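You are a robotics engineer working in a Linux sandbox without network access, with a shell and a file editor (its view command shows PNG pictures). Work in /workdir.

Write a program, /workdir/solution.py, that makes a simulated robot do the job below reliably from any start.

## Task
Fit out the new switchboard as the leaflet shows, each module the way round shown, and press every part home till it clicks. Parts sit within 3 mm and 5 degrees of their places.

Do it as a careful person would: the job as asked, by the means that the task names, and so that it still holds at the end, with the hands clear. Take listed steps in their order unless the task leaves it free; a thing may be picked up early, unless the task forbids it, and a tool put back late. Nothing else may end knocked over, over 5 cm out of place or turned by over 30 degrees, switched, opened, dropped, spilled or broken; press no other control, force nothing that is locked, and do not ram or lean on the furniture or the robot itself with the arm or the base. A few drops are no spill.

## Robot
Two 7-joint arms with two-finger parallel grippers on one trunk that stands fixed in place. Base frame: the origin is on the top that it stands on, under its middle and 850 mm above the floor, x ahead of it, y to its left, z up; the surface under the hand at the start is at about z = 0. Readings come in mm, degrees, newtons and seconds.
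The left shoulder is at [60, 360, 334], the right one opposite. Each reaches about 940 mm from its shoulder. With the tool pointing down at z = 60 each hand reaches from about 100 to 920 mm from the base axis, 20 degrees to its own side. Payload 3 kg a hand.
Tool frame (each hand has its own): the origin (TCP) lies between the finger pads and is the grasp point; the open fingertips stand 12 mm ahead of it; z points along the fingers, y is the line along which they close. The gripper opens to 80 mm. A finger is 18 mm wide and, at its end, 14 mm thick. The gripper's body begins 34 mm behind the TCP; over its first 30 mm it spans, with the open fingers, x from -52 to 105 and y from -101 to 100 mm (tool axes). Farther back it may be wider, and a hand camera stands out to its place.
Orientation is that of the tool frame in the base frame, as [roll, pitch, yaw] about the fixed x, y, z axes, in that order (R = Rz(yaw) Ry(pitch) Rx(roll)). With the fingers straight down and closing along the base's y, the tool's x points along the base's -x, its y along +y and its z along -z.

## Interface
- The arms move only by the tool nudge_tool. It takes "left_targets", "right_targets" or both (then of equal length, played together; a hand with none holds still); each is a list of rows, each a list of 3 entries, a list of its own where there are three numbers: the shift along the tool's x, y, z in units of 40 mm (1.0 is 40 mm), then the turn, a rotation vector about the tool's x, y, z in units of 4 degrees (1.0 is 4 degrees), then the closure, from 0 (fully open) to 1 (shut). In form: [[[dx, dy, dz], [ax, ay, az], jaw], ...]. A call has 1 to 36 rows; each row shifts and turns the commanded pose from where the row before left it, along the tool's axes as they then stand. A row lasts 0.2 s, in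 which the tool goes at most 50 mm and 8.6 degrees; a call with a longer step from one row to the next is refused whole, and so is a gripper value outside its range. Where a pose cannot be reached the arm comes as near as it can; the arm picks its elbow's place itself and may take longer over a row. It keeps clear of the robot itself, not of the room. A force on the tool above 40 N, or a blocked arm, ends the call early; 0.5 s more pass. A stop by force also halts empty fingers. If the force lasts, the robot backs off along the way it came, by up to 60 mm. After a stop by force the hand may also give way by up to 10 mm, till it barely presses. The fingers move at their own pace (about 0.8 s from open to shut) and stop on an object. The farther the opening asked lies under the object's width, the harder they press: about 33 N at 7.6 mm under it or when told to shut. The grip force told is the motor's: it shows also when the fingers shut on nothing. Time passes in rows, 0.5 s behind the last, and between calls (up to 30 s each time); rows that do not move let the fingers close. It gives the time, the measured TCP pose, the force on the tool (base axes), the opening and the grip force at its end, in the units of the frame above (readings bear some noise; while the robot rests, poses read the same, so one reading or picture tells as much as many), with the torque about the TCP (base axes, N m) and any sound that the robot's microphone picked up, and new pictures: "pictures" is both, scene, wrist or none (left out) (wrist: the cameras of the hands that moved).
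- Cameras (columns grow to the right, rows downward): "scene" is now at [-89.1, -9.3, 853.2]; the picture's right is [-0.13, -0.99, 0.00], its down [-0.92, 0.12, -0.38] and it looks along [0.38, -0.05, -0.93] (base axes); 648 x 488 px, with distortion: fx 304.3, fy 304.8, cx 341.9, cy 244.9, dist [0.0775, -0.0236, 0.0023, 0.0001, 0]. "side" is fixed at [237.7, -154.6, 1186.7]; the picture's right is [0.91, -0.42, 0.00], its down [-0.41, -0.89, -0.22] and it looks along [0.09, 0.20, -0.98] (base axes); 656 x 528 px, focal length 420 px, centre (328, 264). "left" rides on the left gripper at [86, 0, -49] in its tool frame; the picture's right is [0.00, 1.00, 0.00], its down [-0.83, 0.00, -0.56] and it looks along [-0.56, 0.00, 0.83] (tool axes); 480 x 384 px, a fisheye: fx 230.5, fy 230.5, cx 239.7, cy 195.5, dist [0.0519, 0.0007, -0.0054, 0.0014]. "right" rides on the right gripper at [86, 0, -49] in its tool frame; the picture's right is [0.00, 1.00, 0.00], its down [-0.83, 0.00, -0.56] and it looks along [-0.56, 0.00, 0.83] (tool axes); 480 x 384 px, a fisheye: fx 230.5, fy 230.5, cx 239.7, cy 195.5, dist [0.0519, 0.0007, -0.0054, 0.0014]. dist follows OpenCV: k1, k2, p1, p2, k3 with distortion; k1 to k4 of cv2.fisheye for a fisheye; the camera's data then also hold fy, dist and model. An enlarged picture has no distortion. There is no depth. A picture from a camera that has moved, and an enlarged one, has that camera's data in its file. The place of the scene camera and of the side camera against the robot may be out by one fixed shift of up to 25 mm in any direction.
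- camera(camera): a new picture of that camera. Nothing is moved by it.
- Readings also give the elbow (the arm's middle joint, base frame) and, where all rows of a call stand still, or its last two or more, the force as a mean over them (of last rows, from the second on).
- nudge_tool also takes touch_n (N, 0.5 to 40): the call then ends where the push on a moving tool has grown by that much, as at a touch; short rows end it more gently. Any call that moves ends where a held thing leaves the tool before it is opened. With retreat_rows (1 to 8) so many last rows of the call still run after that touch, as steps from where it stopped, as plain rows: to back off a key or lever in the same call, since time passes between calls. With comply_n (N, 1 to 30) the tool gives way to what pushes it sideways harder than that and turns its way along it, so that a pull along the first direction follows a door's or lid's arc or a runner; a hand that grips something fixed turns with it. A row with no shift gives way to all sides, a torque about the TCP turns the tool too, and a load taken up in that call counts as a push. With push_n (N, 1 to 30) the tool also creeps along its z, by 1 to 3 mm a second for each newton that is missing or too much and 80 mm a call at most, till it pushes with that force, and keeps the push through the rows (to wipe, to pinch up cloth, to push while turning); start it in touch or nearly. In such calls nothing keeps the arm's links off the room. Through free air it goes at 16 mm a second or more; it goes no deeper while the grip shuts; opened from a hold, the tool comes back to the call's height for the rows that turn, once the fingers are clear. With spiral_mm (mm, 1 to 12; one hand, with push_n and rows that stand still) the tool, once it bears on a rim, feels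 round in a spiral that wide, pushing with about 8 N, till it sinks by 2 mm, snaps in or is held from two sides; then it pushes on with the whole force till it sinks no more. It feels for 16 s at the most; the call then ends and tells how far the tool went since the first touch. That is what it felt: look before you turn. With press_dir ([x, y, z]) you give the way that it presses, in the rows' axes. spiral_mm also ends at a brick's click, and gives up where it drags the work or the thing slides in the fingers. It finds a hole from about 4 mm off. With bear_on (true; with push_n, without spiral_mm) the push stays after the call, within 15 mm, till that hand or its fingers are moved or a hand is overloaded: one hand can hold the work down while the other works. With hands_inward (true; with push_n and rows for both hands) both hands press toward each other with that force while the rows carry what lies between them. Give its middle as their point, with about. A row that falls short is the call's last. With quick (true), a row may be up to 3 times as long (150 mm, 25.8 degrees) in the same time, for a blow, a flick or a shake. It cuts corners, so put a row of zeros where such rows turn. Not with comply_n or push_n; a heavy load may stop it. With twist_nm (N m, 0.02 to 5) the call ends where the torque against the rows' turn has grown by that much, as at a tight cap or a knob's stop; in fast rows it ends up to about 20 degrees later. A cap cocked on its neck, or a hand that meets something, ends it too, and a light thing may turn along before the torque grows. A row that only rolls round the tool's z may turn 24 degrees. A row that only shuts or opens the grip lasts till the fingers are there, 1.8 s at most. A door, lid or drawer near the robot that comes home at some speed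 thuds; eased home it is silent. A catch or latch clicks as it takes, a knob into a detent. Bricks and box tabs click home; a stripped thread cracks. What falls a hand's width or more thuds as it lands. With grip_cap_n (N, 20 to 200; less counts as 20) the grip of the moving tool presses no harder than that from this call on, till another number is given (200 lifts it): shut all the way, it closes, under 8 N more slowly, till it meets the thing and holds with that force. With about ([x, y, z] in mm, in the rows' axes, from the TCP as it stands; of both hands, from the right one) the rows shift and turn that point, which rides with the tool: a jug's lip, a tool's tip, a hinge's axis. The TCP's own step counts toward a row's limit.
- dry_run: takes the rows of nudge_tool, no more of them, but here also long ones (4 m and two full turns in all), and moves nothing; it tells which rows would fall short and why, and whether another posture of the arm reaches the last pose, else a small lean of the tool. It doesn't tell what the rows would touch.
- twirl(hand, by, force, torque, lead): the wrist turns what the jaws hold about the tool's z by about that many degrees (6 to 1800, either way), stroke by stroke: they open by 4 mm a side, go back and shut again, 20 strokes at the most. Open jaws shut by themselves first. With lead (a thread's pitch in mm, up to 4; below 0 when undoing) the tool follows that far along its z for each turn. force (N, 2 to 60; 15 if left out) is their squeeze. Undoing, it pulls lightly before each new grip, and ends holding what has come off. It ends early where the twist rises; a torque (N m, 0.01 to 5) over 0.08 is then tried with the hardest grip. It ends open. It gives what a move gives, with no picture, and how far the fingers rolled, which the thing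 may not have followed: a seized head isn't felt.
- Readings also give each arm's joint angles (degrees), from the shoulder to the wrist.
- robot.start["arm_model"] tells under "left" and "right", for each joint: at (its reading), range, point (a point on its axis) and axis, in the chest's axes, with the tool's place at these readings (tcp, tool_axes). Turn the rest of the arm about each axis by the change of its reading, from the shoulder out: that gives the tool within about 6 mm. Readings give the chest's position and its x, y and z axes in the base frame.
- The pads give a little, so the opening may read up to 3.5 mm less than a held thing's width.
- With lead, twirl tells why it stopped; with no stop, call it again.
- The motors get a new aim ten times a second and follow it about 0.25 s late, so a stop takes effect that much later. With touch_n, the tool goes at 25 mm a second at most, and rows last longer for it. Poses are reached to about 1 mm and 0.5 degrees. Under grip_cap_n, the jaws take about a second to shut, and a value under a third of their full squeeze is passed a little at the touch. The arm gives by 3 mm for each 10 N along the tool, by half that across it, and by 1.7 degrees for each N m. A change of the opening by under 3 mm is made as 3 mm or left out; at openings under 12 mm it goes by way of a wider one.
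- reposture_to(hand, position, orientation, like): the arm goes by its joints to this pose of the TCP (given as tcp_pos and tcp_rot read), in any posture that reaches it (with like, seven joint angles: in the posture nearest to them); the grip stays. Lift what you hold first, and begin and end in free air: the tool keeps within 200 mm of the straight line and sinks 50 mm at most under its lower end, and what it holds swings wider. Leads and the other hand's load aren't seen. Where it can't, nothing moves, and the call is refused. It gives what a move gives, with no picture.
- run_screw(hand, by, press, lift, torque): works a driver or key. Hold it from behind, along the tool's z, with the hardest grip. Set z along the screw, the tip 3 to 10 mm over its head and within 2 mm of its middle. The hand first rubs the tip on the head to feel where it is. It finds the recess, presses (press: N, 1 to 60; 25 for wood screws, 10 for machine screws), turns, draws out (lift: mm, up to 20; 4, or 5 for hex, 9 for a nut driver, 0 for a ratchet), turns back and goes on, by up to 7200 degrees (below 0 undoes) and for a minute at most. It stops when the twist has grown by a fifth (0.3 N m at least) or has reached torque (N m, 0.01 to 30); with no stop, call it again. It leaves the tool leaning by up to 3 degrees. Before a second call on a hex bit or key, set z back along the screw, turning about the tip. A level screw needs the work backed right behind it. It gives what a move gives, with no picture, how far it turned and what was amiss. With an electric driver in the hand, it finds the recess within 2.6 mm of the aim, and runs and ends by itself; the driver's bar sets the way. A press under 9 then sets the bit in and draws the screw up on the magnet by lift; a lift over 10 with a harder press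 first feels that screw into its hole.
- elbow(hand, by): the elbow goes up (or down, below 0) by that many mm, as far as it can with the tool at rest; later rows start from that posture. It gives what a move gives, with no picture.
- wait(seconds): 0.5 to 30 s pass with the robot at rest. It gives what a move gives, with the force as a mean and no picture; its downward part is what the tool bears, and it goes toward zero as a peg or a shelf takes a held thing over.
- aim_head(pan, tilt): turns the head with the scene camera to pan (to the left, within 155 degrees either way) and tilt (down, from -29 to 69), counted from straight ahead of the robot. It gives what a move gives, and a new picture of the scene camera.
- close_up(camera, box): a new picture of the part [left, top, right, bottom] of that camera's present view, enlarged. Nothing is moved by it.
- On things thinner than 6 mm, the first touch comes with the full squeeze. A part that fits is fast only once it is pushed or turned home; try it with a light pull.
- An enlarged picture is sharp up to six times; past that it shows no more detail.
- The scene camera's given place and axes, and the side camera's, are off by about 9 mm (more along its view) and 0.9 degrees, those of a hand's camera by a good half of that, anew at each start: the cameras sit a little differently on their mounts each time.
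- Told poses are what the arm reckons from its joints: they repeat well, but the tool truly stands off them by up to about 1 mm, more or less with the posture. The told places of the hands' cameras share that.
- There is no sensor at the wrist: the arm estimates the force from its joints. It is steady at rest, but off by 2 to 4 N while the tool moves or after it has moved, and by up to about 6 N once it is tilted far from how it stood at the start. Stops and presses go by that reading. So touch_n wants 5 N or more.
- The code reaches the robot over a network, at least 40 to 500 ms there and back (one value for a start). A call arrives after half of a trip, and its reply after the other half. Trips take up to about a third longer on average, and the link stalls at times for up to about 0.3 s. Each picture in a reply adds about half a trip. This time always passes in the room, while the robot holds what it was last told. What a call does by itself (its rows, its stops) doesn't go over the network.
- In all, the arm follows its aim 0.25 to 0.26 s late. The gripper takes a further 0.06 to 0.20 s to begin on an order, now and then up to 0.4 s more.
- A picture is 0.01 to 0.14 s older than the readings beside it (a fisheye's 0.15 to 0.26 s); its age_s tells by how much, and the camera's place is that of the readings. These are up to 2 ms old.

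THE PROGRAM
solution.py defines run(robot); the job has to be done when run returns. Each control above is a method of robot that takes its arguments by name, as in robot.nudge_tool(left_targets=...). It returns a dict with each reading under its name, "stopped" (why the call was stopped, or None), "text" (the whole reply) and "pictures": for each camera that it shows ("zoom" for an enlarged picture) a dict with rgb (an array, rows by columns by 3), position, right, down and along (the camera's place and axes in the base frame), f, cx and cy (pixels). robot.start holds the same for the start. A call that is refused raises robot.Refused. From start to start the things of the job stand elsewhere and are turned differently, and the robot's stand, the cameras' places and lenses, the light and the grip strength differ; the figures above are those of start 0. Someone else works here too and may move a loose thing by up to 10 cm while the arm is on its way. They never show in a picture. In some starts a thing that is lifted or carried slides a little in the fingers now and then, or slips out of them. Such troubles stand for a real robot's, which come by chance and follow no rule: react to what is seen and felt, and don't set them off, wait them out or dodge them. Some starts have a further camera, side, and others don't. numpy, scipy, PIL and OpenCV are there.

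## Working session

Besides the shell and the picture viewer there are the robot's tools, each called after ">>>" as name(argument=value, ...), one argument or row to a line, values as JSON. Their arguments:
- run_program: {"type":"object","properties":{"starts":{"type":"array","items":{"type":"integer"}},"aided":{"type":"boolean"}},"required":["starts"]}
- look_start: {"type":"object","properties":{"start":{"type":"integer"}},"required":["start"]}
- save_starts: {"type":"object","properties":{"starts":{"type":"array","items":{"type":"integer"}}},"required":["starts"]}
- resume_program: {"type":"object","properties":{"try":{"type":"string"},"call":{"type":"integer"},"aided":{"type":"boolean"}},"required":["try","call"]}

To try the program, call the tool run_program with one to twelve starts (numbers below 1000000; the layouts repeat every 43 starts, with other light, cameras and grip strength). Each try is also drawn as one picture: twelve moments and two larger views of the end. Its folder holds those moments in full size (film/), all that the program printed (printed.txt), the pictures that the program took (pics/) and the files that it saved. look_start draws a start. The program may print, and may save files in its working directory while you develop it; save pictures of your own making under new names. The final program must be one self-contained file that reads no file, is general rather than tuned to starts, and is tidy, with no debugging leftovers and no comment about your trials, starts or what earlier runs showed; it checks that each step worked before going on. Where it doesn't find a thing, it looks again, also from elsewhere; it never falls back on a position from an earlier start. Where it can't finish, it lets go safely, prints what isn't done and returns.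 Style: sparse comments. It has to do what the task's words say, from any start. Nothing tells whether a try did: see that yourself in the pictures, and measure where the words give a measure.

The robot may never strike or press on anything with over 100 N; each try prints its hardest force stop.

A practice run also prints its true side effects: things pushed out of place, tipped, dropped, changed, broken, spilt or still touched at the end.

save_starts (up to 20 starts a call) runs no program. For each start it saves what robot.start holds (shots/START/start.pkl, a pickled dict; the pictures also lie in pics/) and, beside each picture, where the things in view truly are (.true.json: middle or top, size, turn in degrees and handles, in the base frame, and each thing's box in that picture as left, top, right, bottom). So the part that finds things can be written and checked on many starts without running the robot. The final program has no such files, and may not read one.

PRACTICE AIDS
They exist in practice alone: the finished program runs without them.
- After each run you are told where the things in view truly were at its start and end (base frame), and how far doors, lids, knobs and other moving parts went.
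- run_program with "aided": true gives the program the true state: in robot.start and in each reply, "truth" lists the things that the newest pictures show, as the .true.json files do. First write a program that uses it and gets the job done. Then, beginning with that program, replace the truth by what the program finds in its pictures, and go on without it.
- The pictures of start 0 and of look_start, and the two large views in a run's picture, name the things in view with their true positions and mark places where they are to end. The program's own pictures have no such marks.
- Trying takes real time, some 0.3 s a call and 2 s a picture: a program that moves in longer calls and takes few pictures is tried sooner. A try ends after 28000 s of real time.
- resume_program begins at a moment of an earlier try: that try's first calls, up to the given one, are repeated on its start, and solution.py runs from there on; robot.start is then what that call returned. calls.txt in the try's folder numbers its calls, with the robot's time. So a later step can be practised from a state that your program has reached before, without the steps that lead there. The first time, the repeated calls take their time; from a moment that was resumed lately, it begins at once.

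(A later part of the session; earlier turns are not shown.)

```bash
cd /workdir && cat src/d_motion.py
```

```text
# ---------------------------------------------------------------- arms

LIMITS = np.array([[-164, 164], [-99, 99], [-164, 164], [6, 174], [-164, 164], [-33, 179], [-209, 119]])
UPPER_ARM, FOREARM, WRIST = np.array([82.5, 0, 316]), np.array([-82.5, 0, 384]), np.array([-88, 0, 207])
HAND_RIM = np.array([[x, y, -40] for x, y in ((130, 0), (-52, 0), (0, 101), (0, -101),
                                              (20, 98), (20, -98), (-20, 98), (-20, -98))])
BASE_RADIUS = 101
FINGER_REACH = 12
FINGERTIPS = np.array([(9, 0, FINGER_REACH), (-9, 0, FINGER_REACH)])
CARRY_HEIGHT = 110


class Trouble(Exception):
    """A step did not work."""


@dataclass
class Load:
    """What a hand holds: where it stood, the tool's planned pose in its frame, and how it has slid from that."""
    kind: str
    origin: np.ndarray
    hold: np.ndarray
    slide: np.ndarray
    width: float
    reversed: bool = False

    @property
    def place(self):
        return self.slide @ np.linalg.inv(self.hold)


def free_lean(z, height):
    """How far the tool may lean at z on a way that crosses at that height."""
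    return np.interp(z, [72, height], [0, 32])


class Kinematics:
    def __init__(self, start, side):
        self.sign = 1 if side == 'right' else -1
        self.shoulder = np.add(start['chest position'], start['arm_model'][side]['point'][0])
        self.refused = []

    def chain(self, joints):
        """Elbow, wrist and tool positions and tool rotations for rows of joint angles."""
        q = np.atleast_2d(joints) * [self.sign, 1, self.sign, 1, self.sign, 1, self.sign]
        upper = turn('ZYZ', q[:, :3])
        fore = upper @ turn('y', q[:, 3:4])
        hand = fore @ turn('ZY', q[:, 4:6])
        elbow = self.shoulder + upper @ UPPER_ARM
        wrist = elbow + fore @ FOREARM
        return elbow, wrist, wrist + hand @ WRIST, hand @ turn('z', q[:, 6:])

    def postures(self, tool):
        """All postures that reach a pose, over a grid of angles of the last joint."""
        q7 = np.arange(LIMITS[6, 0] + 1, LIMITS[6, 1], 2.0)
        wrist = tool[:3, :3] @ turn('z', -self.sign * q7[:, None])
        span = np.einsum('nji,nj->ni', wrist, tool[:3, 3] - wrist @ WRIST - self.shoulder)
        upper, fore = norm(UPPER_ARM), norm(FOREARM)
        with np.errstate(invalid='ignore'):
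            q4 = (np.arccos((norm(span) ** 2 - upper ** 2 - fore ** 2) / (2 * upper * fore))
                  + np.arcsin(UPPER_ARM[0] / upper) - np.arcsin(FOREARM[0] / fore))
            across = UPPER_ARM[0] * np.cos(q4) - UPPER_ARM[2] * np.sin(q4) + FOREARM[0]
            along = UPPER_ARM[0] * np.sin(q4) + UPPER_ARM[2] * np.cos(q4) + FOREARM[2]
            swivel = np.arcsin(-self.sign * span[:, 1] / across)
        found = [np.zeros((0, 7))]
        real = np.isfinite(swivel)
        if real.any():
            q7, wrist, span, q4, across, along, swivel = (
                values[real] for values in (q7, wrist, span, q4, across, along, swivel))
            for q5 in (swivel, np.copysign(np.pi, swivel) - swivel):
                q6 = np.arctan2(across * np.cos(q5), along) - np.arctan2(span[:, 0], span[:, 2])
                lower = np.c_[np.degrees(q4), np.degrees(q5), wrap(np.degrees(q6) - 90) + 90]
                arm = wrist @ turn('YZY', lower * [1, self.sign, 1]).transpose(0, 2, 1)
                angles = np.degrees([self.sign * np.arctan2(arm[:, 1, 2], arm[:, 0, 2]),
                                     np.arccos(np.clip(arm[:, 2, 2], -1, 1)),
                                     self.sign * np.arctan2(arm[:, 2, 1], -arm[:, 2, 0])]).T
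                found += [np.c_[angles, lower, q7], np.c_[wrap(angles * [1, -1, 1] + [180, 0, 180]), lower, q7]]
        found = np.vstack(found)
        found = found[((found > LIMITS[:, 0] + 1) & (found < LIMITS[:, 1] - 1)).all(1) & (np.abs(found[:, 1]) < 82)]
        return found[self.wrist_gap(found) > 2] if len(found) else found

    @staticmethod
    def features(joints):
        """Coordinates in which distance means motion, also with the upper arm upright."""
        q1, q2, q3 = joints[:, :3].T
        return np.c_[q1 + q3, 2 * q2 * np.cos(np.radians(q1)), 2 * q2 * np.sin(np.radians(q1)),
                     0.6 * q1, 0.6 * q3, joints[:, 3:]]

    @staticmethod
    def wrist_gap(joints):
        """The gap between the wrist's housings and the arm's own shoulder, all taken as balls."""
        upper = turn('ZYZ', joints[:, :3])
        fore = upper @ turn('YZ', joints[:, 3:5])
        centre = upper @ (UPPER_ARM + turn('y', joints[:, 3:4]) @ FOREARM)[..., None]
        wrist = centre + np.concatenate([fore @ np.array([[0, 84, 0], [0, 81, -63], [0, 0, 4]]).T,
                                         fore @ turn('y', joints[:, 5:6]) @ np.array([[-88, 0, -6], [-88, 0, 60]]).T], 2)
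        shoulder = turn('z', joints[:, :1]) @ np.array([[0, -86, 0], [0, 88, 0], [0, 0, 0], [0, 0, -80], [0, 0, -160]]).T
        gaps = np.linalg.norm(shoulder[..., None] - wrist[:, :, None], axis=1) - [123, 103, 122, 111, 113]
        return gaps.min((1, 2))

    def body_gap(self, joints):
        """The gap between the arm and the mast or the other arm's shoulder."""
        elbow, wrist, tip, rotation = self.chain(joints)
        flange, other = tip - WRIST[2] * rotation[:, :, 2], self.shoulder * [1, -1, 1]
        mast = norm(np.linspace(elbow, wrist, 6)[..., :2]).min(0)
        return np.minimum(np.minimum(norm(flange - other), norm(wrist - other)) - 205, mast - 105)

    def strain(self, joints):
        """Grows near joint limits, near the robot itself, with the elbow swung aside and near refused postures."""
        margin = np.minimum(joints - LIMITS[:, 0], LIMITS[:, 1] - joints)
        strain = 400 * (np.exp(-margin / [8, 8, 8, 5, 5, 5, 8])).sum(1)
        strain += 2000 * np.exp(-np.maximum(self.wrist_gap(joints), -30) / 5)
        strain += 1000 * np.exp(-np.maximum(self.body_gap(joints), -30) / 8)
        # Folded with the wrist turned this way, the arm drifts toward its own shoulder.
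        strain += 600 * (joints[:, 4] < -90) * np.clip((joints[:, 3] - 150) / 10, 0, 1)
        strain += 0.1 * (joints[:, 1] * np.sin(np.radians(joints[:, 2]))) ** 2 + 0.01 * joints[:, 2] ** 2
        for refused in self.refused:
            strain += 30000 * np.exp(-(norm(self.features(joints) - self.features(refused[None])) / 12) ** 2)
        return strain

    def room(self, tool):
        """How far the hand stays off the two arms' bases."""
        rim = apply(tool, HAND_RIM)[:, :2]
        return min(norm(rim - self.shoulder[:2] * [1, side]).min() for side in (1, -1)) - BASE_RADIUS

    def ease(self, tool):
        """The least strain with which a pose is reached."""
        postures = self.postures(tool)
        return self.strain(postures).min() if len(postures) and self.room(tool) >= 0 else np.inf

    def outward(self, place):
        way = (place - self.shoulder) * [1, 1, 0]
        return way / norm(way)

    def is_cramped(self, tool):
        """Close to the arm's base with the camera outward, where a lean frees the wrist."""
        return norm((tool[:3, 3] - self.shoulder)[:2]) < 205 and tool[:3, 0] @ self.outward(tool[:3, 3]) > 0.5

    def leaning(self, tool, angle):
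        about = Rotation.from_rotvec(angle * np.cross(self.outward(tool[:3, 3]), [0, 0, 1]), degrees=True)
        return pose(tool[:3, 3], about.as_matrix() @ tool[:3, :3])

    def follow(self, joints, tools, height):
        """The smoothest row of postures along a row of tool poses, and its cost.

        High up the tool may lean outward, which lets the wrist turn over.
        """
        layers, sources, cost = [np.array([joints])], [], np.zeros(1)
        allowed = min(0, self.room(tools[0]), self.room(tools[-1])) - 2
        for tool in tools:
            last = tool is tools[-1]
            leans = {lean: self.leaning(tool, lean) for lean in range(0, 1 if last else int(free_lean(tool[2, 3], height)) + 1, 8)}
            options = {lean: self.postures(leant) for lean, leant in leans.items() if self.room(leant) >= allowed}
            if not sum(map(len, options.values())):
                return np.inf, None
            layer = np.vstack(list(options.values()))
            steps = cdist(self.features(layers[-1]), self.features(layer), 'sqeuclidean') + cost[:, None]
            sources.append(steps.argmin(0))
            cost = steps.min(0) + self.strain(layer) * (20 if last else 0.5)
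            cost += np.concatenate([np.full(len(postures), 3 * lean) for lean, postures in options.items()])
            layers.append(layer)
        index, postures = cost.argmin(), []
        for layer, source in zip(layers[::-1], sources[::-1]):
            postures.insert(0, layer[index])
            index = source[index]
        return cost.min(), postures

    def strays(self, first, last, line, height, tilt):
        """How badly a plain joint move leaves a line of points or the upright, or grazes the arm; 1 is fair."""
        between = np.linspace(first, last, 9)[1:-1]
        places, rotations = self.chain(between)[2:]
        off = norm(places[:, None] - line).min(1) / np.interp(places[:, 2], [80, 110], [3, 9])
        lean = np.degrees(np.arccos(np.clip(-rotations[:, 2, 2], -1, 1))) - tilt - free_lean(places[:, 2], height)
        return max(off.max(), lean.max() / 4, 1 - self.wrist_gap(between).min() / 2)

    def thinned(self, joints, postures, *route):
        """The fewest of these postures that still keep the tool on the line."""
        chosen = [joints]
        while postures:
            near = [i for i, posture in enumerate(postures) if np.abs(posture - chosen[-1]).max() < 60]
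            index = next((i for i in near[::-1] if self.strays(chosen[-1], postures[i], *route) < 1), 0)
            if self.strays(chosen[-1], postures[index], *route) > 2.5:
                return None
            chosen.append(postures[index])
            postures = postures[index + 1:]
        return chosen[1:]

    def climb(self, place, height):
        """Corners of the way up from a place; near its base the arm can only rise slantwise."""
        steep = max(min(height, 74 + 0.55 * (norm((place - self.shoulder)[:2]) - 162)), place[2])
        out = self.outward(place) * max(height - steep, 0) / 0.55
        return [np.r_[place[:2], steep], np.r_[(place + out)[:2], max(height, steep)]]

    def leg(self, joints, tool, goal, height):
        """Postures that take the tool up, across and down to the goal, or None."""
        corners = np.array([tool[:3, 3], *self.climb(tool[:3, 3], height),
                            *self.climb(goal[:3, 3], height)[::-1], goal[:3, 3]])
        lengths = norm(np.diff(corners, axis=0))
        marks = np.r_[0, np.cumsum(lengths + 1e-3)]
        line = np.array([np.interp(np.linspace(0, marks[-1], 400), marks, axis) for axis in corners.T]).T
        crossing = np.array([0, 0, 1, 0, 0])
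        swing, leans, plans = wrap(yaw_of(goal) - yaw_of(tool)), np.array([lean_of(tool), lean_of(goal)]), []
        for by in (swing, swing - np.copysign(360, swing)):
            counts = np.ceil(np.maximum(lengths / 15 - 0.01, crossing * max(abs(by) / 10, 10))).astype(int)
            stations = [(start + (end - start) * t, done + share * (t - 1))
                        for start, end, count, share, done in zip(corners, corners[1:], counts, crossing, crossing.cumsum())
                        for t in np.linspace(0, 1, count + 1)[1:]]
            tools = [pointing_down(place, yaw_of(tool) + by * t, leans @ (1 - t, t)) for place, t in stations]
            cost, postures = self.follow(joints, tools, height)
            postures = postures and self.thinned(joints, postures, line, height, np.abs(leans).max())
            if postures:
                plans.append((cost + 20 * abs(by), postures))
        return min(plans, key=lambda plan: plan[0])[1] if plans else None

    def ways(self, joints, tool, goal, height):
        """The direct way, then ways over open ground, where the wrist can unwind."""
        yield self.leg(joints, tool, goal, height)
        for yaw in sorted(range(0, 360, 60), key=lambda yaw: abs(wrap(yaw - yaw_of(tool)))):
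            halt = pointing_down([305, -40 * self.sign, height + 15], yaw)
            first = self.leg(joints, tool, halt, height)
            second = first and self.leg(first[-1], halt, goal, height)
            yield second and first + second

    def plan(self, joints, tool, goal, height):
        """The first way that ends in an easy posture, else the one that ends easiest."""
        found, easy = [], self.ease(goal) + 100
        for postures in filter(None, self.ways(joints, tool, goal, height)):
            found.append((self.strain(postures[-1][None])[0], postures))
            if found[-1][0] < easy:
                break
        return min(found, key=lambda way: way[0])[1] if found else None


class Arm:
    def __init__(self, robot, side):
        self.robot, self.side, self.reply = robot, side, robot.start
        self.kinematics = Kinematics(robot.start, side)
        self.aim, self.opening = self.tool, 80
        self.lens = lens = robot.start['pictures'][side]
        axes = Rotation.from_matrix(np.c_[lens['right'], lens['down'], lens['along']]).as_matrix()
        self.lens_place = np.linalg.inv(self.tool) @ pose(lens['position'], axes)
        self.mount, self.calibrated = np.zeros(6), False
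        self.held, self.lost, self.clicked = None, None, False

    def reading(self, name):
        return np.array(self.reply[f'{self.side}_{name}'], float)

    @property
    def tool(self):
        return pose(self.reading('tcp_pos'), turn('xyz', self.reading('tcp_rot')))

    def listen(self, reply):
        self.clicked |= any('heard' in line and ('snap' in line or 'click' in line) for line in reply['text'].split('\n'))
        return reply

    def take_in(self, reply, goal):
        """Keeps the readings of a move; gives why it was stopped, if it was."""
        self.reply = self.listen(reply)
        stopped = reply['stopped'] or ('out of reach' if 'out of reach' in reply['text'] else None)
        self.aim = self.tool if stopped else goal
        note_reply(self, stopped)
        if stopped and 'blocked' in stopped:
            self.kinematics.refused.append(self.reading('joint angles'))
        if self.held and self.reading('width') < self.held.width - 3:
            self.held, self.lost = None, self.held
            raise Trouble('the part slipped out of the fingers')
        return stopped

    def glide(self, stations, **options):
        """Moves through a row of poses; gives why it was stopped, if it was."""
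        twists = map(twist_between, [self.aim, *stations], stations)
        rows = [[(twist[:3] / 40).tolist(), (twist[3:] / 4).tolist(), 1 - self.opening / 80] for twist in twists]
        return self.take_in(self.robot.nudge_tool(**{f'{self.side}_targets': rows}, **options), stations[-1])

    def nudge(self, goal=None, opening=None, pace=15, **options):
        """A straight move, pace mm a row."""
        self.opening = self.opening if opening is None else float(opening)
        twist = twist_between(self.aim, self.aim if goal is None else goal)
        count = int(min(36, max(1, np.ceil(norm(twist[:3]) / pace), np.ceil(norm(twist[3:]) / 5))))
        return self.glide([twisted(self.aim, twist * (i + 1) / count) for i in range(count)], **options)

    def rub(self, radius):
        """Moves level in a widening spiral, and back to its middle."""
        return self.glide([*(shifted(self.aim, turn('z', 30 * i)[:, 0] * radius * i / 35) for i in range(1, 36)), self.aim])

    def adopt(self, joints):
        """Goes by the joints to a posture; tells whether the arm got there."""
        (place,), (rotation,) = self.kinematics.chain(joints)[2:]
        try:
            reply = self.robot.reposture_to(hand=self.side, position=place.tolist(), like=joints.tolist(),
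                                            orientation=Rotation.from_matrix(rotation).as_euler('xyz', degrees=True).tolist())
            stopped = self.take_in(reply, pose(place, rotation))
        except self.robot.Refused:
            log('REFUSED', np.round(joints), np.round(place))
            stopped = 'blocked'
        if stopped and 'blocked' not in stopped:
            raise Trouble(stopped)
        if stopped:
            self.kinematics.refused.append(joints)
        return not stopped

    def travel(self, goal, height=CARRY_HEIGHT):
        """Moves up, across and down through free air, minding the arm's posture."""
        kinematics, escapes = self.kinematics, 0
        for attempt in range(15):
            postures = kinematics.plan(self.reading('joint angles'), self.tool, goal, height)
            if postures and all(self.adopt(joints) for joints in postures):
                return
            cramped = norm((self.tool[:3, 3] - kinematics.shoulder)[:2]) < 235
            if cramped and escapes < 4 and (not postures or attempt % 3 == 2):
                log('ESCAPE')
                away = 18 * kinematics.outward(self.tool[:3, 3]) + (0, 0, 12)
                self.nudge(shifted(kinematics.leaning(self.tool, 3), away), pace=6)
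                kinematics.refused.clear()
                escapes += 1
            elif not postures:
                break
        raise Trouble(f'the {self.side} arm finds no way to {np.round(goal[:3, 3])}')

    def blocks(self):
        half = float(self.reading('width')) / 2
        return np.array([*(block(20, 15.5, -10, 13, y=side * (half + 7.4)) for side in (1, -1)),
                         *(block(24, 33, -40, -8, y=side * (half + 16)) for side in (1, -1)),
                         block(87, 202, -100, -33, x=-8.5)])

    def look(self, points):
        """An enlarged picture of the hand's camera round these points."""
        lens = self.lens
        local = apply(np.linalg.inv(self.tool @ twisted(self.lens_place, self.mount)), points)
        slant = np.arctan2(norm(local[:, :2]), local[:, 2])
        radius = lens['f'] * slant * (1 + lens['dist'][0] * slant ** 2)
        pixels = local[:, :2] * (radius / (norm(local[:, :2]) + 1e-9))[:, None] + [lens['cx'], lens['cy']]
        size = np.array(lens['rgb'].shape[1::-1])
        pixels = np.clip(pixels, 0, size)
        half = np.clip(np.ptp(pixels, axis=0).max() / 2, 45, 170)
        middle = np.clip((pixels.min(0) + pixels.max(0)) / 2, half, size - half)
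        box = [int(value) for value in (*(middle - half), *(middle + half))]
        picture = self.listen(self.robot.close_up(camera=self.side, box=box))['pictures']['zoom']
        return View(picture, self.tool @ self.lens_place, self.mount, [(self.tool, self.blocks())])
```

```bash
cd /workdir && grep -h -o "passed its limit at [0-9]* N" runs/0[234]*/printed.txt | awk '{print $5}' | sort -n | uniq -c | tail -30; grep -l -E "passed its limit at ([6-9][0-9]|1[0-9][0-9]) N" runs/*/printed.txt
```

```text
(no output)
```

```bash
cd /workdir && cat final.py; cat src/a_head.py | head -16
```

```text
import re,ast,sys,subprocess
s=''.join(open(f'/workdir/src/{f}.py').read() for f in ('a_head','b_shapes','c_vision','d_motion','e_job'))
out=[l for l in s.split('\n') if not re.match(r'\s*(log\(|show\(|note_reply\(|checkpoint\(|trace\b)',l)]
s='\n'.join(out)
s=re.sub(r'\n+(# -{20})',r'\n\n\n\1',s).rstrip('\n')+'\n'
s=re.sub(r'\n{4,}','\n\n\n',s)
open('/workdir/solution.py','w').write(s)
tree=ast.parse(s)
import builtins
names=[n for n in ast.walk(tree) if isinstance(n,ast.Name)]
loads={n.id for n in names if isinstance(n.ctx,ast.Load)};stores={n.id for n in names if isinstance(n.ctx,ast.Store)}
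defs={n.name for n in ast.walk(tree) if isinstance(n,(ast.FunctionDef,ast.ClassDef))}
args={a.arg for a in ast.walk(tree) if isinstance(a,ast.arg)}
imports={(a.asname or a.name) for n in ast.walk(tree) if isinstance(n,(ast.Import,ast.ImportFrom)) for a in n.names}
exc={n.name for n in ast.walk(tree) if isinstance(n,ast.ExceptHandler)}
attrs={n.attr for n in ast.walk(tree) if isinstance(n,ast.Attribute) and isinstance(n.ctx,ast.Load)}
print('undefined',loads-stores-defs-args-imports-exc-set(dir(builtins)))
print('unused',(stores|defs|imports)-loads-attrs-{'_','run','__init__'})
print('unused attrs',{n.attr for n in ast.walk(tree) if isinstance(n,ast.Attribute) and isinstance(n.ctx,ast.Store)}-attrs)
for f in ast.walk(tree):
    if isinstance(f,ast.FunctionDef):
        ns=[n for n in ast.walk(f) if isinstance(n,ast.Name)]
        u=({n.id for n in ns if isinstance(n.ctx,ast.Store)}|{a.arg for a in f.args.args})-{n.id for n in ns if isinstance(n.ctx,ast.Load)}-{'_','self'}
        if u: print('unused in',f.name,u)
print(len(s.split('\n')),'lines; longest',max(map(len,s.split('\n'))),'; over 125:',sum(len(l)>125 for l in s.split('\n')))
"""Fit out the modular switchboard: modules, cover plate, fan knob, safety caps.

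Lengths are in mm, angles in degrees, poses are 4 x 4 matrices in the base frame.
"""
from dataclasses import dataclass

import cv2
import numpy as np
from scipy.optimize import least_squares
from scipy.spatial.distance import cdist
from scipy.spatial.transform import Rotation


# ---------------------------------------------------------------- poses

def turn(axes, angles):
```

```bash
cd /workdir && ls runs/043_start93; grep -r -h -o -E "passed its limit at [0-9]+ N" runs/*/printed.txt runs/*/*.txt 2>/dev/null | awk '{print $5}' | sort -n | uniq -c | tail -30; cat lg.py; cat dbg.py
```

```text
adopt.txt
calls.txt
film
film.png
joints.txt
log.txt
pics
printed.txt
solution.py
state0.pk
state109.pk
state115.pk
state131.pk
state152.pk
state169.pk
state175.pk
state192.pk
state215.pk
state223.pk
state238.pk
state260.pk
state266.pk
state276.pk
state313.pk
state319.pk
state332.pk
state356.pk
state362.pk
state379.pk
state402.pk
state408.pk
state424.pk
state443.pk
state449.pk
state460.pk
state526.pk
state532.pk
state544.pk
state55.pk
state61.pk
state714.pk
state720.pk
state733.pk
state754.pk
state760.pk
state773.pk
state789.pk
state795.pk
state81.pk
v001.jpg
v001.pkl
v002.jpg
v002.pkl
v003.jpg
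v003.pkl
v004.jpg
v004.pkl
v005.jpg
v005.pkl
v006.jpg
v006.pkl
v007.jpg
v007.pkl
v008.jpg
v008.pkl
v009.jpg
v009.pkl
v010.jpg
v010.pkl
v011.jpg
v011.pkl
v012.jpg
v012.pkl
v013.jpg
v013.pkl
v014.jpg
v014.pkl
v015.jpg
v015.pkl
v016.jpg
v016.pkl
v017.jpg
v017.pkl
v018.jpg
v018.pkl
v019.jpg
v019.pkl
v020.jpg
v020.pkl
v021.jpg
v021.pkl
v022.jpg
v022.pkl
v023.jpg
v023.pkl
v024.jpg
v024.pkl
v025.jpg
v025.pkl
v026.jpg
v026.pkl
v027.jpg
v027.pkl
v028.jpg
v028.pkl
v029.jpg
v029.pkl
v030.jpg
v030.pkl
v031.jpg
v031.pkl
v032.jpg
v032.pkl
v033.jpg
v033.pkl
v034.jpg
v034.pkl
v035.jpg
v035.pkl
v036.jpg
v036.pkl
v037.jpg
v037.pkl
v038.jpg
v038.pkl
v039.jpg
v039.pkl
v040.jpg
v040.pkl
v041.jpg
v041.pkl
v042.jpg
v042.pkl
v043.jpg
v043.pkl
v044.jpg
v044.pkl
v045.jpg
v045.pkl
v046.jpg
v046.pkl
v047.jpg
v047.pkl
v048.jpg
v048.pkl
v049.jpg
v049.pkl
v050.jpg
v050.pkl
v051.jpg
v051.pkl
v052.jpg
v052.pkl
v053.jpg
v053.pkl
v054.jpg
v054.pkl
v055.jpg
v055.pkl
v056.jpg
v056.pkl
v057.jpg
v057.pkl
v058.jpg
v058.pkl
v059.jpg
v059.pkl
v060.jpg
v060.pkl
v061.jpg
v061.pkl
v062.jpg
v062.pkl
v063.jpg
v063.pkl
v064.jpg
v064.pkl
v065.jpg
v065.pkl
v066.jpg
v066.pkl
v067.jpg
v067.pkl
v068.jpg
v068.pkl
v069.jpg
v069.pkl
v070.jpg
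v070.pkl
v071.jpg
v071.pkl
v072.jpg
v072.pkl
v073.jpg
v073.pkl
v074.jpg
v074.pkl
v075.jpg
v075.pkl
v076.jpg
v076.pkl
v077.jpg
v077.pkl
v078.jpg
v078.pkl
v079.jpg
v079.pkl
v080.jpg
v080.pkl
v081.jpg
v081.pkl
v082.jpg
v082.pkl
v083.jpg
v083.pkl
v084.jpg
v084.pkl
v085.jpg
v085.pkl
v086.jpg
v086.pkl
v087.jpg
v087.pkl
v088.jpg
v088.pkl
v089.jpg
v089.pkl
v090.jpg
v090.pkl
v091.jpg
v091.pkl
v092.jpg
v092.pkl
v093.jpg
v093.pkl
v094.jpg
v094.pkl
v095.jpg
v095.pkl
v096.jpg
v096.pkl
v097.jpg
v097.pkl
v098.jpg
v098.pkl
v099.jpg
v099.pkl
v100.jpg
v100.pkl
v101.jpg
v101.pkl
v102.jpg
v102.pkl
v103.jpg
v103.pkl
v104.jpg
v104.pkl
v105.jpg
v105.pkl
v106.jpg
v106.pkl
v107.jpg
v107.pkl
v108.jpg
v108.pkl
v109.jpg
v109.pkl
v110.jpg
v110.pkl
v111.jpg
v111.pkl
v112.jpg
v112.pkl
v113.jpg
v113.pkl
v114.jpg
v114.pkl
v115.jpg
v115.pkl
v116.jpg
v116.pkl
v117.jpg
v117.pkl
v118.jpg
v118.pkl
v119.jpg
v119.pkl
v120.jpg
v120.pkl
v121.jpg
v121.pkl
v122.jpg
v122.pkl
v123.jpg
v123.pkl
v124.jpg
v124.pkl
v125.jpg
v125.pkl
v126.jpg
v126.pkl
v127.jpg
v127.pkl
v128.jpg
v128.pkl
v129.jpg
v129.pkl
v130.jpg
v130.pkl
v131.jpg
v131.pkl
v132.jpg
v132.pkl
v133.jpg
v133.pkl
v134.jpg
v134.pkl
v135.jpg
v135.pkl
v136.jpg
v136.pkl
v137.jpg
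v137.pkl
v138.jpg
v138.pkl
v139.jpg
v139.pkl
v140.jpg
v140.pkl
v141.jpg
v141.pkl
v142.jpg
v142.pkl
v143.jpg
v143.pkl
v144.jpg
v144.pkl
v145.jpg
v145.pkl
v146.jpg
v146.pkl
v147.jpg
v147.pkl
v148.jpg
v148.pkl
v149.jpg
v149.pkl
v150.jpg
v150.pkl
v151.jpg
v151.pkl
v152.jpg
v152.pkl
v153.jpg
v153.pkl
v154.jpg
v154.pkl
v155.jpg
v155.pkl
v156.jpg
v156.pkl
v157.jpg
v157.pkl
v158.jpg
v158.pkl
v159.jpg
v159.pkl
v160.jpg
v160.pkl
v161.jpg
v161.pkl
v162.jpg
v162.pkl
v163.jpg
v163.pkl
v164.jpg
v164.pkl
v165.jpg
v165.pkl
     10 40
      4 41
      1 42
      2 43
      4 44
      4 46
      2 47
      2 52
      1 61
      2 62
      2 209
import sys,re
# compact log: lg.py run [from] [to]
L=open(f'/workdir/runs/{sys.argv[1]}/log.txt').read().split('\n')
def squeeze(l):
    return re.sub(r'(\[v(\d+)\] )(\[v\d+\] )*(\[v(\d+)\] )',r'[v\2-\5] ',l)
for l in L[int(sys.argv[2]) if len(sys.argv)>2 else 0:int(sys.argv[3]) if len(sys.argv)>3 else None]:
    l=squeeze(l)
    if re.search(r'^  (lower|gripped|reached|--|press)|^case|REFUSED|heard: snap|held \[|inspect|calib|find case|^\[v005',l) and 'all' not in sys.argv: continue
    print(l[:170])


import pickle, traceback, builtins, time as _time
np.set_printoptions(precision=2,suppress=True,linewidth=200,legacy='1.25')
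_View=View.__init__
_n=[0];_calls=[0]
_log=open('log.txt','w');_jl=open('joints.txt','w');_al=open('adopt.txt','w')
def log(*a): builtins.print(*a,file=_log,flush=True)
def print(*a): log('PRINT',*a);builtins.print(*a)
def _init(self,picture,told,mount,blockers):
    _View(self,picture,told,mount,blockers);_n[0]+=1;self.n=_n[0]
    p=dict(picture);p.update(told=told,mount=mount.copy(),blockers=blockers);self.picture=p;self.canvas=np.asarray(p['rgb'])[:,:,::-1].copy()
    pickle.dump(p,open('v%03d.pkl'%self.n,'wb'));_log.write('[v%03d] '%self.n)
    cv2.imwrite('v%03d.jpg'%self.n,self.canvas)
View.__init__=_init
def show(v,items):
    im=v.canvas
    for shape,T in items:
        c=Contour(v,shape,T,1,[s2.solid(T2) for s2,T2 in items if s2 is not shape])
        if not c.count: continue
        w=c.nearest(c.moves(T),.45)[1]**2
        for e,wi in zip(v.project(apply(T,shape.edges[c.shown])),w):
            m=e.mean(0);e=m+(e-m)*.5
            cv2.line(im,tuple((e[0]*16).astype(int)),tuple((e[1]*16).astype(int)),(0,255,0) if wi>.4 else (255,0,255),1,cv2.LINE_AA,4)
    cv2.imwrite('v%03d.jpg'%v.n,im)
def note_reply(arm,stopped):
    q=arm.reading('joint angles')
    if q[3]>150 and arm.tool[2,3]<90: builtins.print(_calls[0],arm.tool[:3,3].round(),round(lean_of(arm.tool)),q.round(),'gap',arm.kinematics.wrist_gap(q[None]).round(),stopped and stopped[:60],file=_jl,flush=True)
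    h=[l for l in arm.reply['text'].split('\n') if 'heard' in l]
    if h or (stopped and 'the force' not in stopped[:45]): log('   !',_calls[0],arm.tool[:3,3].round(),'w',arm.reading('width'),h,stopped)
def _plain(x):
    if isinstance(x,(Sighting,Load)): return (type(x).__name__,dict(x.__dict__))
    return x
def _back(x):
    return globals()[x[0]](**x[1]) if isinstance(x,tuple) and x and x[0] in('Sighting','Load') else x
def checkpoint(job,name):
    log('=====' if name in SHAPES else '  --',name,'t',(job.arm or job.arms['left']).reply['time'],'call',_calls[0])
    d={k:v for k,v in job.__dict__.items() if k not in('robot','arms','arm','board')}
    d['seen']=[_plain(s) for s in job.seen];d['released']=_plain(job.released)
    arms={s:{k:_plain(v) for k,v in a.__dict__.items() if k not in('robot','kinematics')} for s,a in job.arms.items()}
    pickle.dump((d,arms,job.arm and job.arm.side),open('state%d.pk'%_calls[0],'wb'))
def restore(robot,f):
    d,arms,side=pickle.load(open('/workdir/runs/'+f+'.pk','rb'))
    job=Job.__new__(Job);job.__dict__.update(d);job.seen=[_back(s) for s in job.seen];job.robot=robot;job.arms={};job.released=_back(d.get('released'));job.__dict__.setdefault('misses',0);job.__dict__.setdefault('dropped',{});job.__dict__.setdefault('tray_end',460);job.__dict__.setdefault('case_lost',False)
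    for s,v in arms.items():
        a=job.arms[s]=Arm.__new__(Arm);a.__dict__.update({k:_back(x) for k,x in v.items()});a.robot=robot;a.__dict__.setdefault('lost',None);a.kinematics=Kinematics(robot.start,s);a.reply=robot.start
    job.arm=job.arms.get(side);job.board=assembly(job.fitted);_calls[0]=int(f.split('state')[1])
    return job
class _Counting:
    def __init__(s,r): s._r=r;s._q={};s.start=r.start;s.Refused=r.Refused
    def __getattr__(s,n):
        def f(**k):
            _calls[0]+=1
            try: r=getattr(s._r,n)(**k)
            except s.Refused as e:
                if n=='reposture_to': _al.write(repr((_calls[0],k['hand'],list(s._q.get(k['hand'],[])),k['like'],None,str(e)))+'\n');_al.flush()
                raise
            if n=='reposture_to': _al.write(repr((_calls[0],k['hand'],list(s._q.get(k['hand'],[])),k['like'],list(r[k['hand']+'_joint angles']),r['stopped']))+'\n');_al.flush()
            for h in ('left','right'):
                if h+'_joint angles' in r: s._q[h]=r[h+'_joint angles']
            if r.get('stopped') and 'force' in r['stopped'] and 'as much as was asked' not in r['stopped']: log('   ! FORCE',_calls[0],r['stopped'][:200])
            return r
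        return f
_run=run
def run(robot):
    try: _run(_Counting(robot))
    except Exception as e:
        log(traceback.format_exc());builtins.print('EXC',repr(e))
    log('END calls',_calls[0])
```

```bash
cd /workdir && grep -r -E "passed its limit at (209|61|62|52) N" runs/*/*.txt | cut -c1-200
```

```text
runs/008_start20/printed.txt:l post [290. 420.  90.] [  5.9 -57.  -48.4] [-71  15  68 158 139 -21  35] dt 3.5 q [ -7   5  -3 174 -58  10 -87] F [-6.5, -3.2, 31.4] w 79.9 stopped (left hand): the force
runs/024_start10/log.txt:   ! 439 [232.  61.  58.] w 14.0 ['heard: snap'] stopped in row 1 (left hand): the force on the tool passed its limit at 61 N (the readings are from after the stop); the comma
runs/033_start5/log.txt:   ! FORCE 255 stopped in row 1 (left hand): the force on the tool passed its limit at 52 N (the readings are from after the stop); the commanded pose is now the measured one
runs/033_start5/log.txt:   ! 255 [240.  29.  58.] w 14.4 ['heard: snap'] stopped in row 1 (left hand): the force on the tool passed its limit at 52 N (the readings are from after the stop); the comman
runs/043_start93/log.txt:   ! FORCE 274 stopped in row 1 (left hand): the force on the tool passed its limit at 62 N (the readings are from after the stop); the commanded pose is now the measured one
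runs/043_start93/log.txt:   ! 274 [171.   7.  58.] w 13.4 ['heard: snap'] stopped in row 1 (left hand): the force on the tool passed its limit at 62 N (the readings are from after the stop); the comma
```

```bash
cd /workdir && grep -h "209 N" runs/008_start20/printed.txt | cut -c1-600; python3 final.py && awk 'length>120 {print FILENAME": "FNR": "length": "$0}' solution.py
```

```text
l post [290. 420.  90.] [  5.9 -57.  -48.4] [-71  15  68 158 139 -21  35] dt 3.5 q [ -7   5  -3 174 -58  10 -87] F [-6.5, -3.2, 31.4] w 79.9 stopped (left hand): the force on the tool passed its limit at 209 N (the readings are from after the stop); the commanded pose is now the measured one
undefined set()
unused {'score'}
unused attrs set()
unused in likely_places {'score'}
1476 lines; longest 131 ; over 125: 5
solution.py: 132: 122:         places, colours = apply(attitude, [place for place, _ in spots]), np.array([colour for _, colour in spots], float)
solution.py: 182: 123:     return module(21.7, WHITE, edges, [block(16.8, 35.3, FACE, 34.2), block(16.8, 5, FACE, 36.5, y=15.1)], spots, (0, 180))
solution.py: 188: 122:     plain = [point for angle in QUARTERS[1:] for point in centres @ turn('z', angle) if norm(centres - point).min() > 6.5]
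solution.py: 220: 123:     edges = rectangle(222, 152, 36, piece=10) + path((-10.4, 56.8, 36), (10.4, 56.8, 36), (0, 71.2, 36), (-10.4, 56.8, 36))
solution.py: 249: 127:     'white outlet': holed(WHITE, [(5.9, 0, 11.3), (5.9, -9.5, -10.7), (5.9, 9.5, -10.7), (4.2, -8.4, -0.9), (4.2, 8.4, -0.9)]),
solution.py: 279: 128: FALLEN = {f'fallen {kind} ({number})': (kind, *rest) for kind, (_, rests) in RESTS.items() for number, rest in enumerate(rests)}
solution.py: 553: 121:     return apart(part.place, likelier.place) < (100 if part.kind == COVER else 20) or in_line and likelier.kind in FALLEN
solution.py: 559: 121:                  (cover_sightings(view, window) if kind == COVER else small_sightings(view, kind, window, case, levels))]
solution.py: 662: 121:                                          fore @ turn('y', joints[:, 5:6]) @ np.array([[-88, 0, -6], [-88, 0, 60]]).T], 2)
solution.py: 663: 121:         shoulder = turn('z', joints[:, :1]) @ np.array([[0, -86, 0], [0, 88, 0], [0, 0, 0], [0, 0, -80], [0, 0, -160]]).T
solution.py: 718: 131:             leans = {lean: self.leaning(tool, lean) for lean in range(0, 1 if last else int(free_lean(tool[2, 3], height)) + 1, 8)}
solution.py: 772: 124:                         for start, end, count, share, done in zip(corners, corners[1:], counts, crossing, crossing.cumsum())
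solution.py: 819: 122:         self.clicked |= any('heard' in line and ('snap' in line or 'click' in line) for line in reply['text'].split('\n'))
solution.py: 849: 124:         return self.glide([*(shifted(self.aim, turn('z', 30 * i)[:, 0] * radius * i / 35) for i in range(1, 36)), self.aim])
solution.py: 856: 126:                                             orientation=Rotation.from_matrix(rotation).as_euler('xyz', degrees=True).tolist())
solution.py: 1024: 122:         return is_over(self.case, part.place) and (part.kind == COVER or shows_through(view, self.board, self.case, part))
solution.py: 1044: 125:         windows = WINDOWS.get(kind) or [(305, middle + y, 100) for y in (0, -200, 200, -400, 400) if -350 < middle + y < 850]
solution.py: 1170: 122:         second = weigh(view, part.kind, *fit(view, SHAPES[part.kind], part.place, [3, 3, 0, 0, 0, 0], [3, 3, 2, 3, 3, 2]))
solution.py: 1196: 121:             view = self.arm.look(corners(kind, part.place) if kind == COVER else square(x, y, 50, part.place[2, 3] + 21))
solution.py: 1225: 131:         arm.nudge(hover, opening=width + (7 if is_over(self.case, place) else np.clip(self.finger_room(kind, place, hold), 4, 12)))
solution.py: 1301: 123:         view = arm.look(np.vstack([corners(load.kind, arm.tool @ load.place), square(*(self.case @ seat)[:2, 3], 50, 36)]))
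solution.py: 1360: 122:             load.hold, load.origin, load.reversed = flat(0, 0, 0, 180) @ load.hold, load.origin @ flat(0, 0, 0, 180), True
solution.py: 1372: 121:         place, borne = fit(view, shape, self.case @ seat @ flat(0, 0, way.entry / 2), [3, 3, way.entry / 2 + 2, 0, 0, 0],
```

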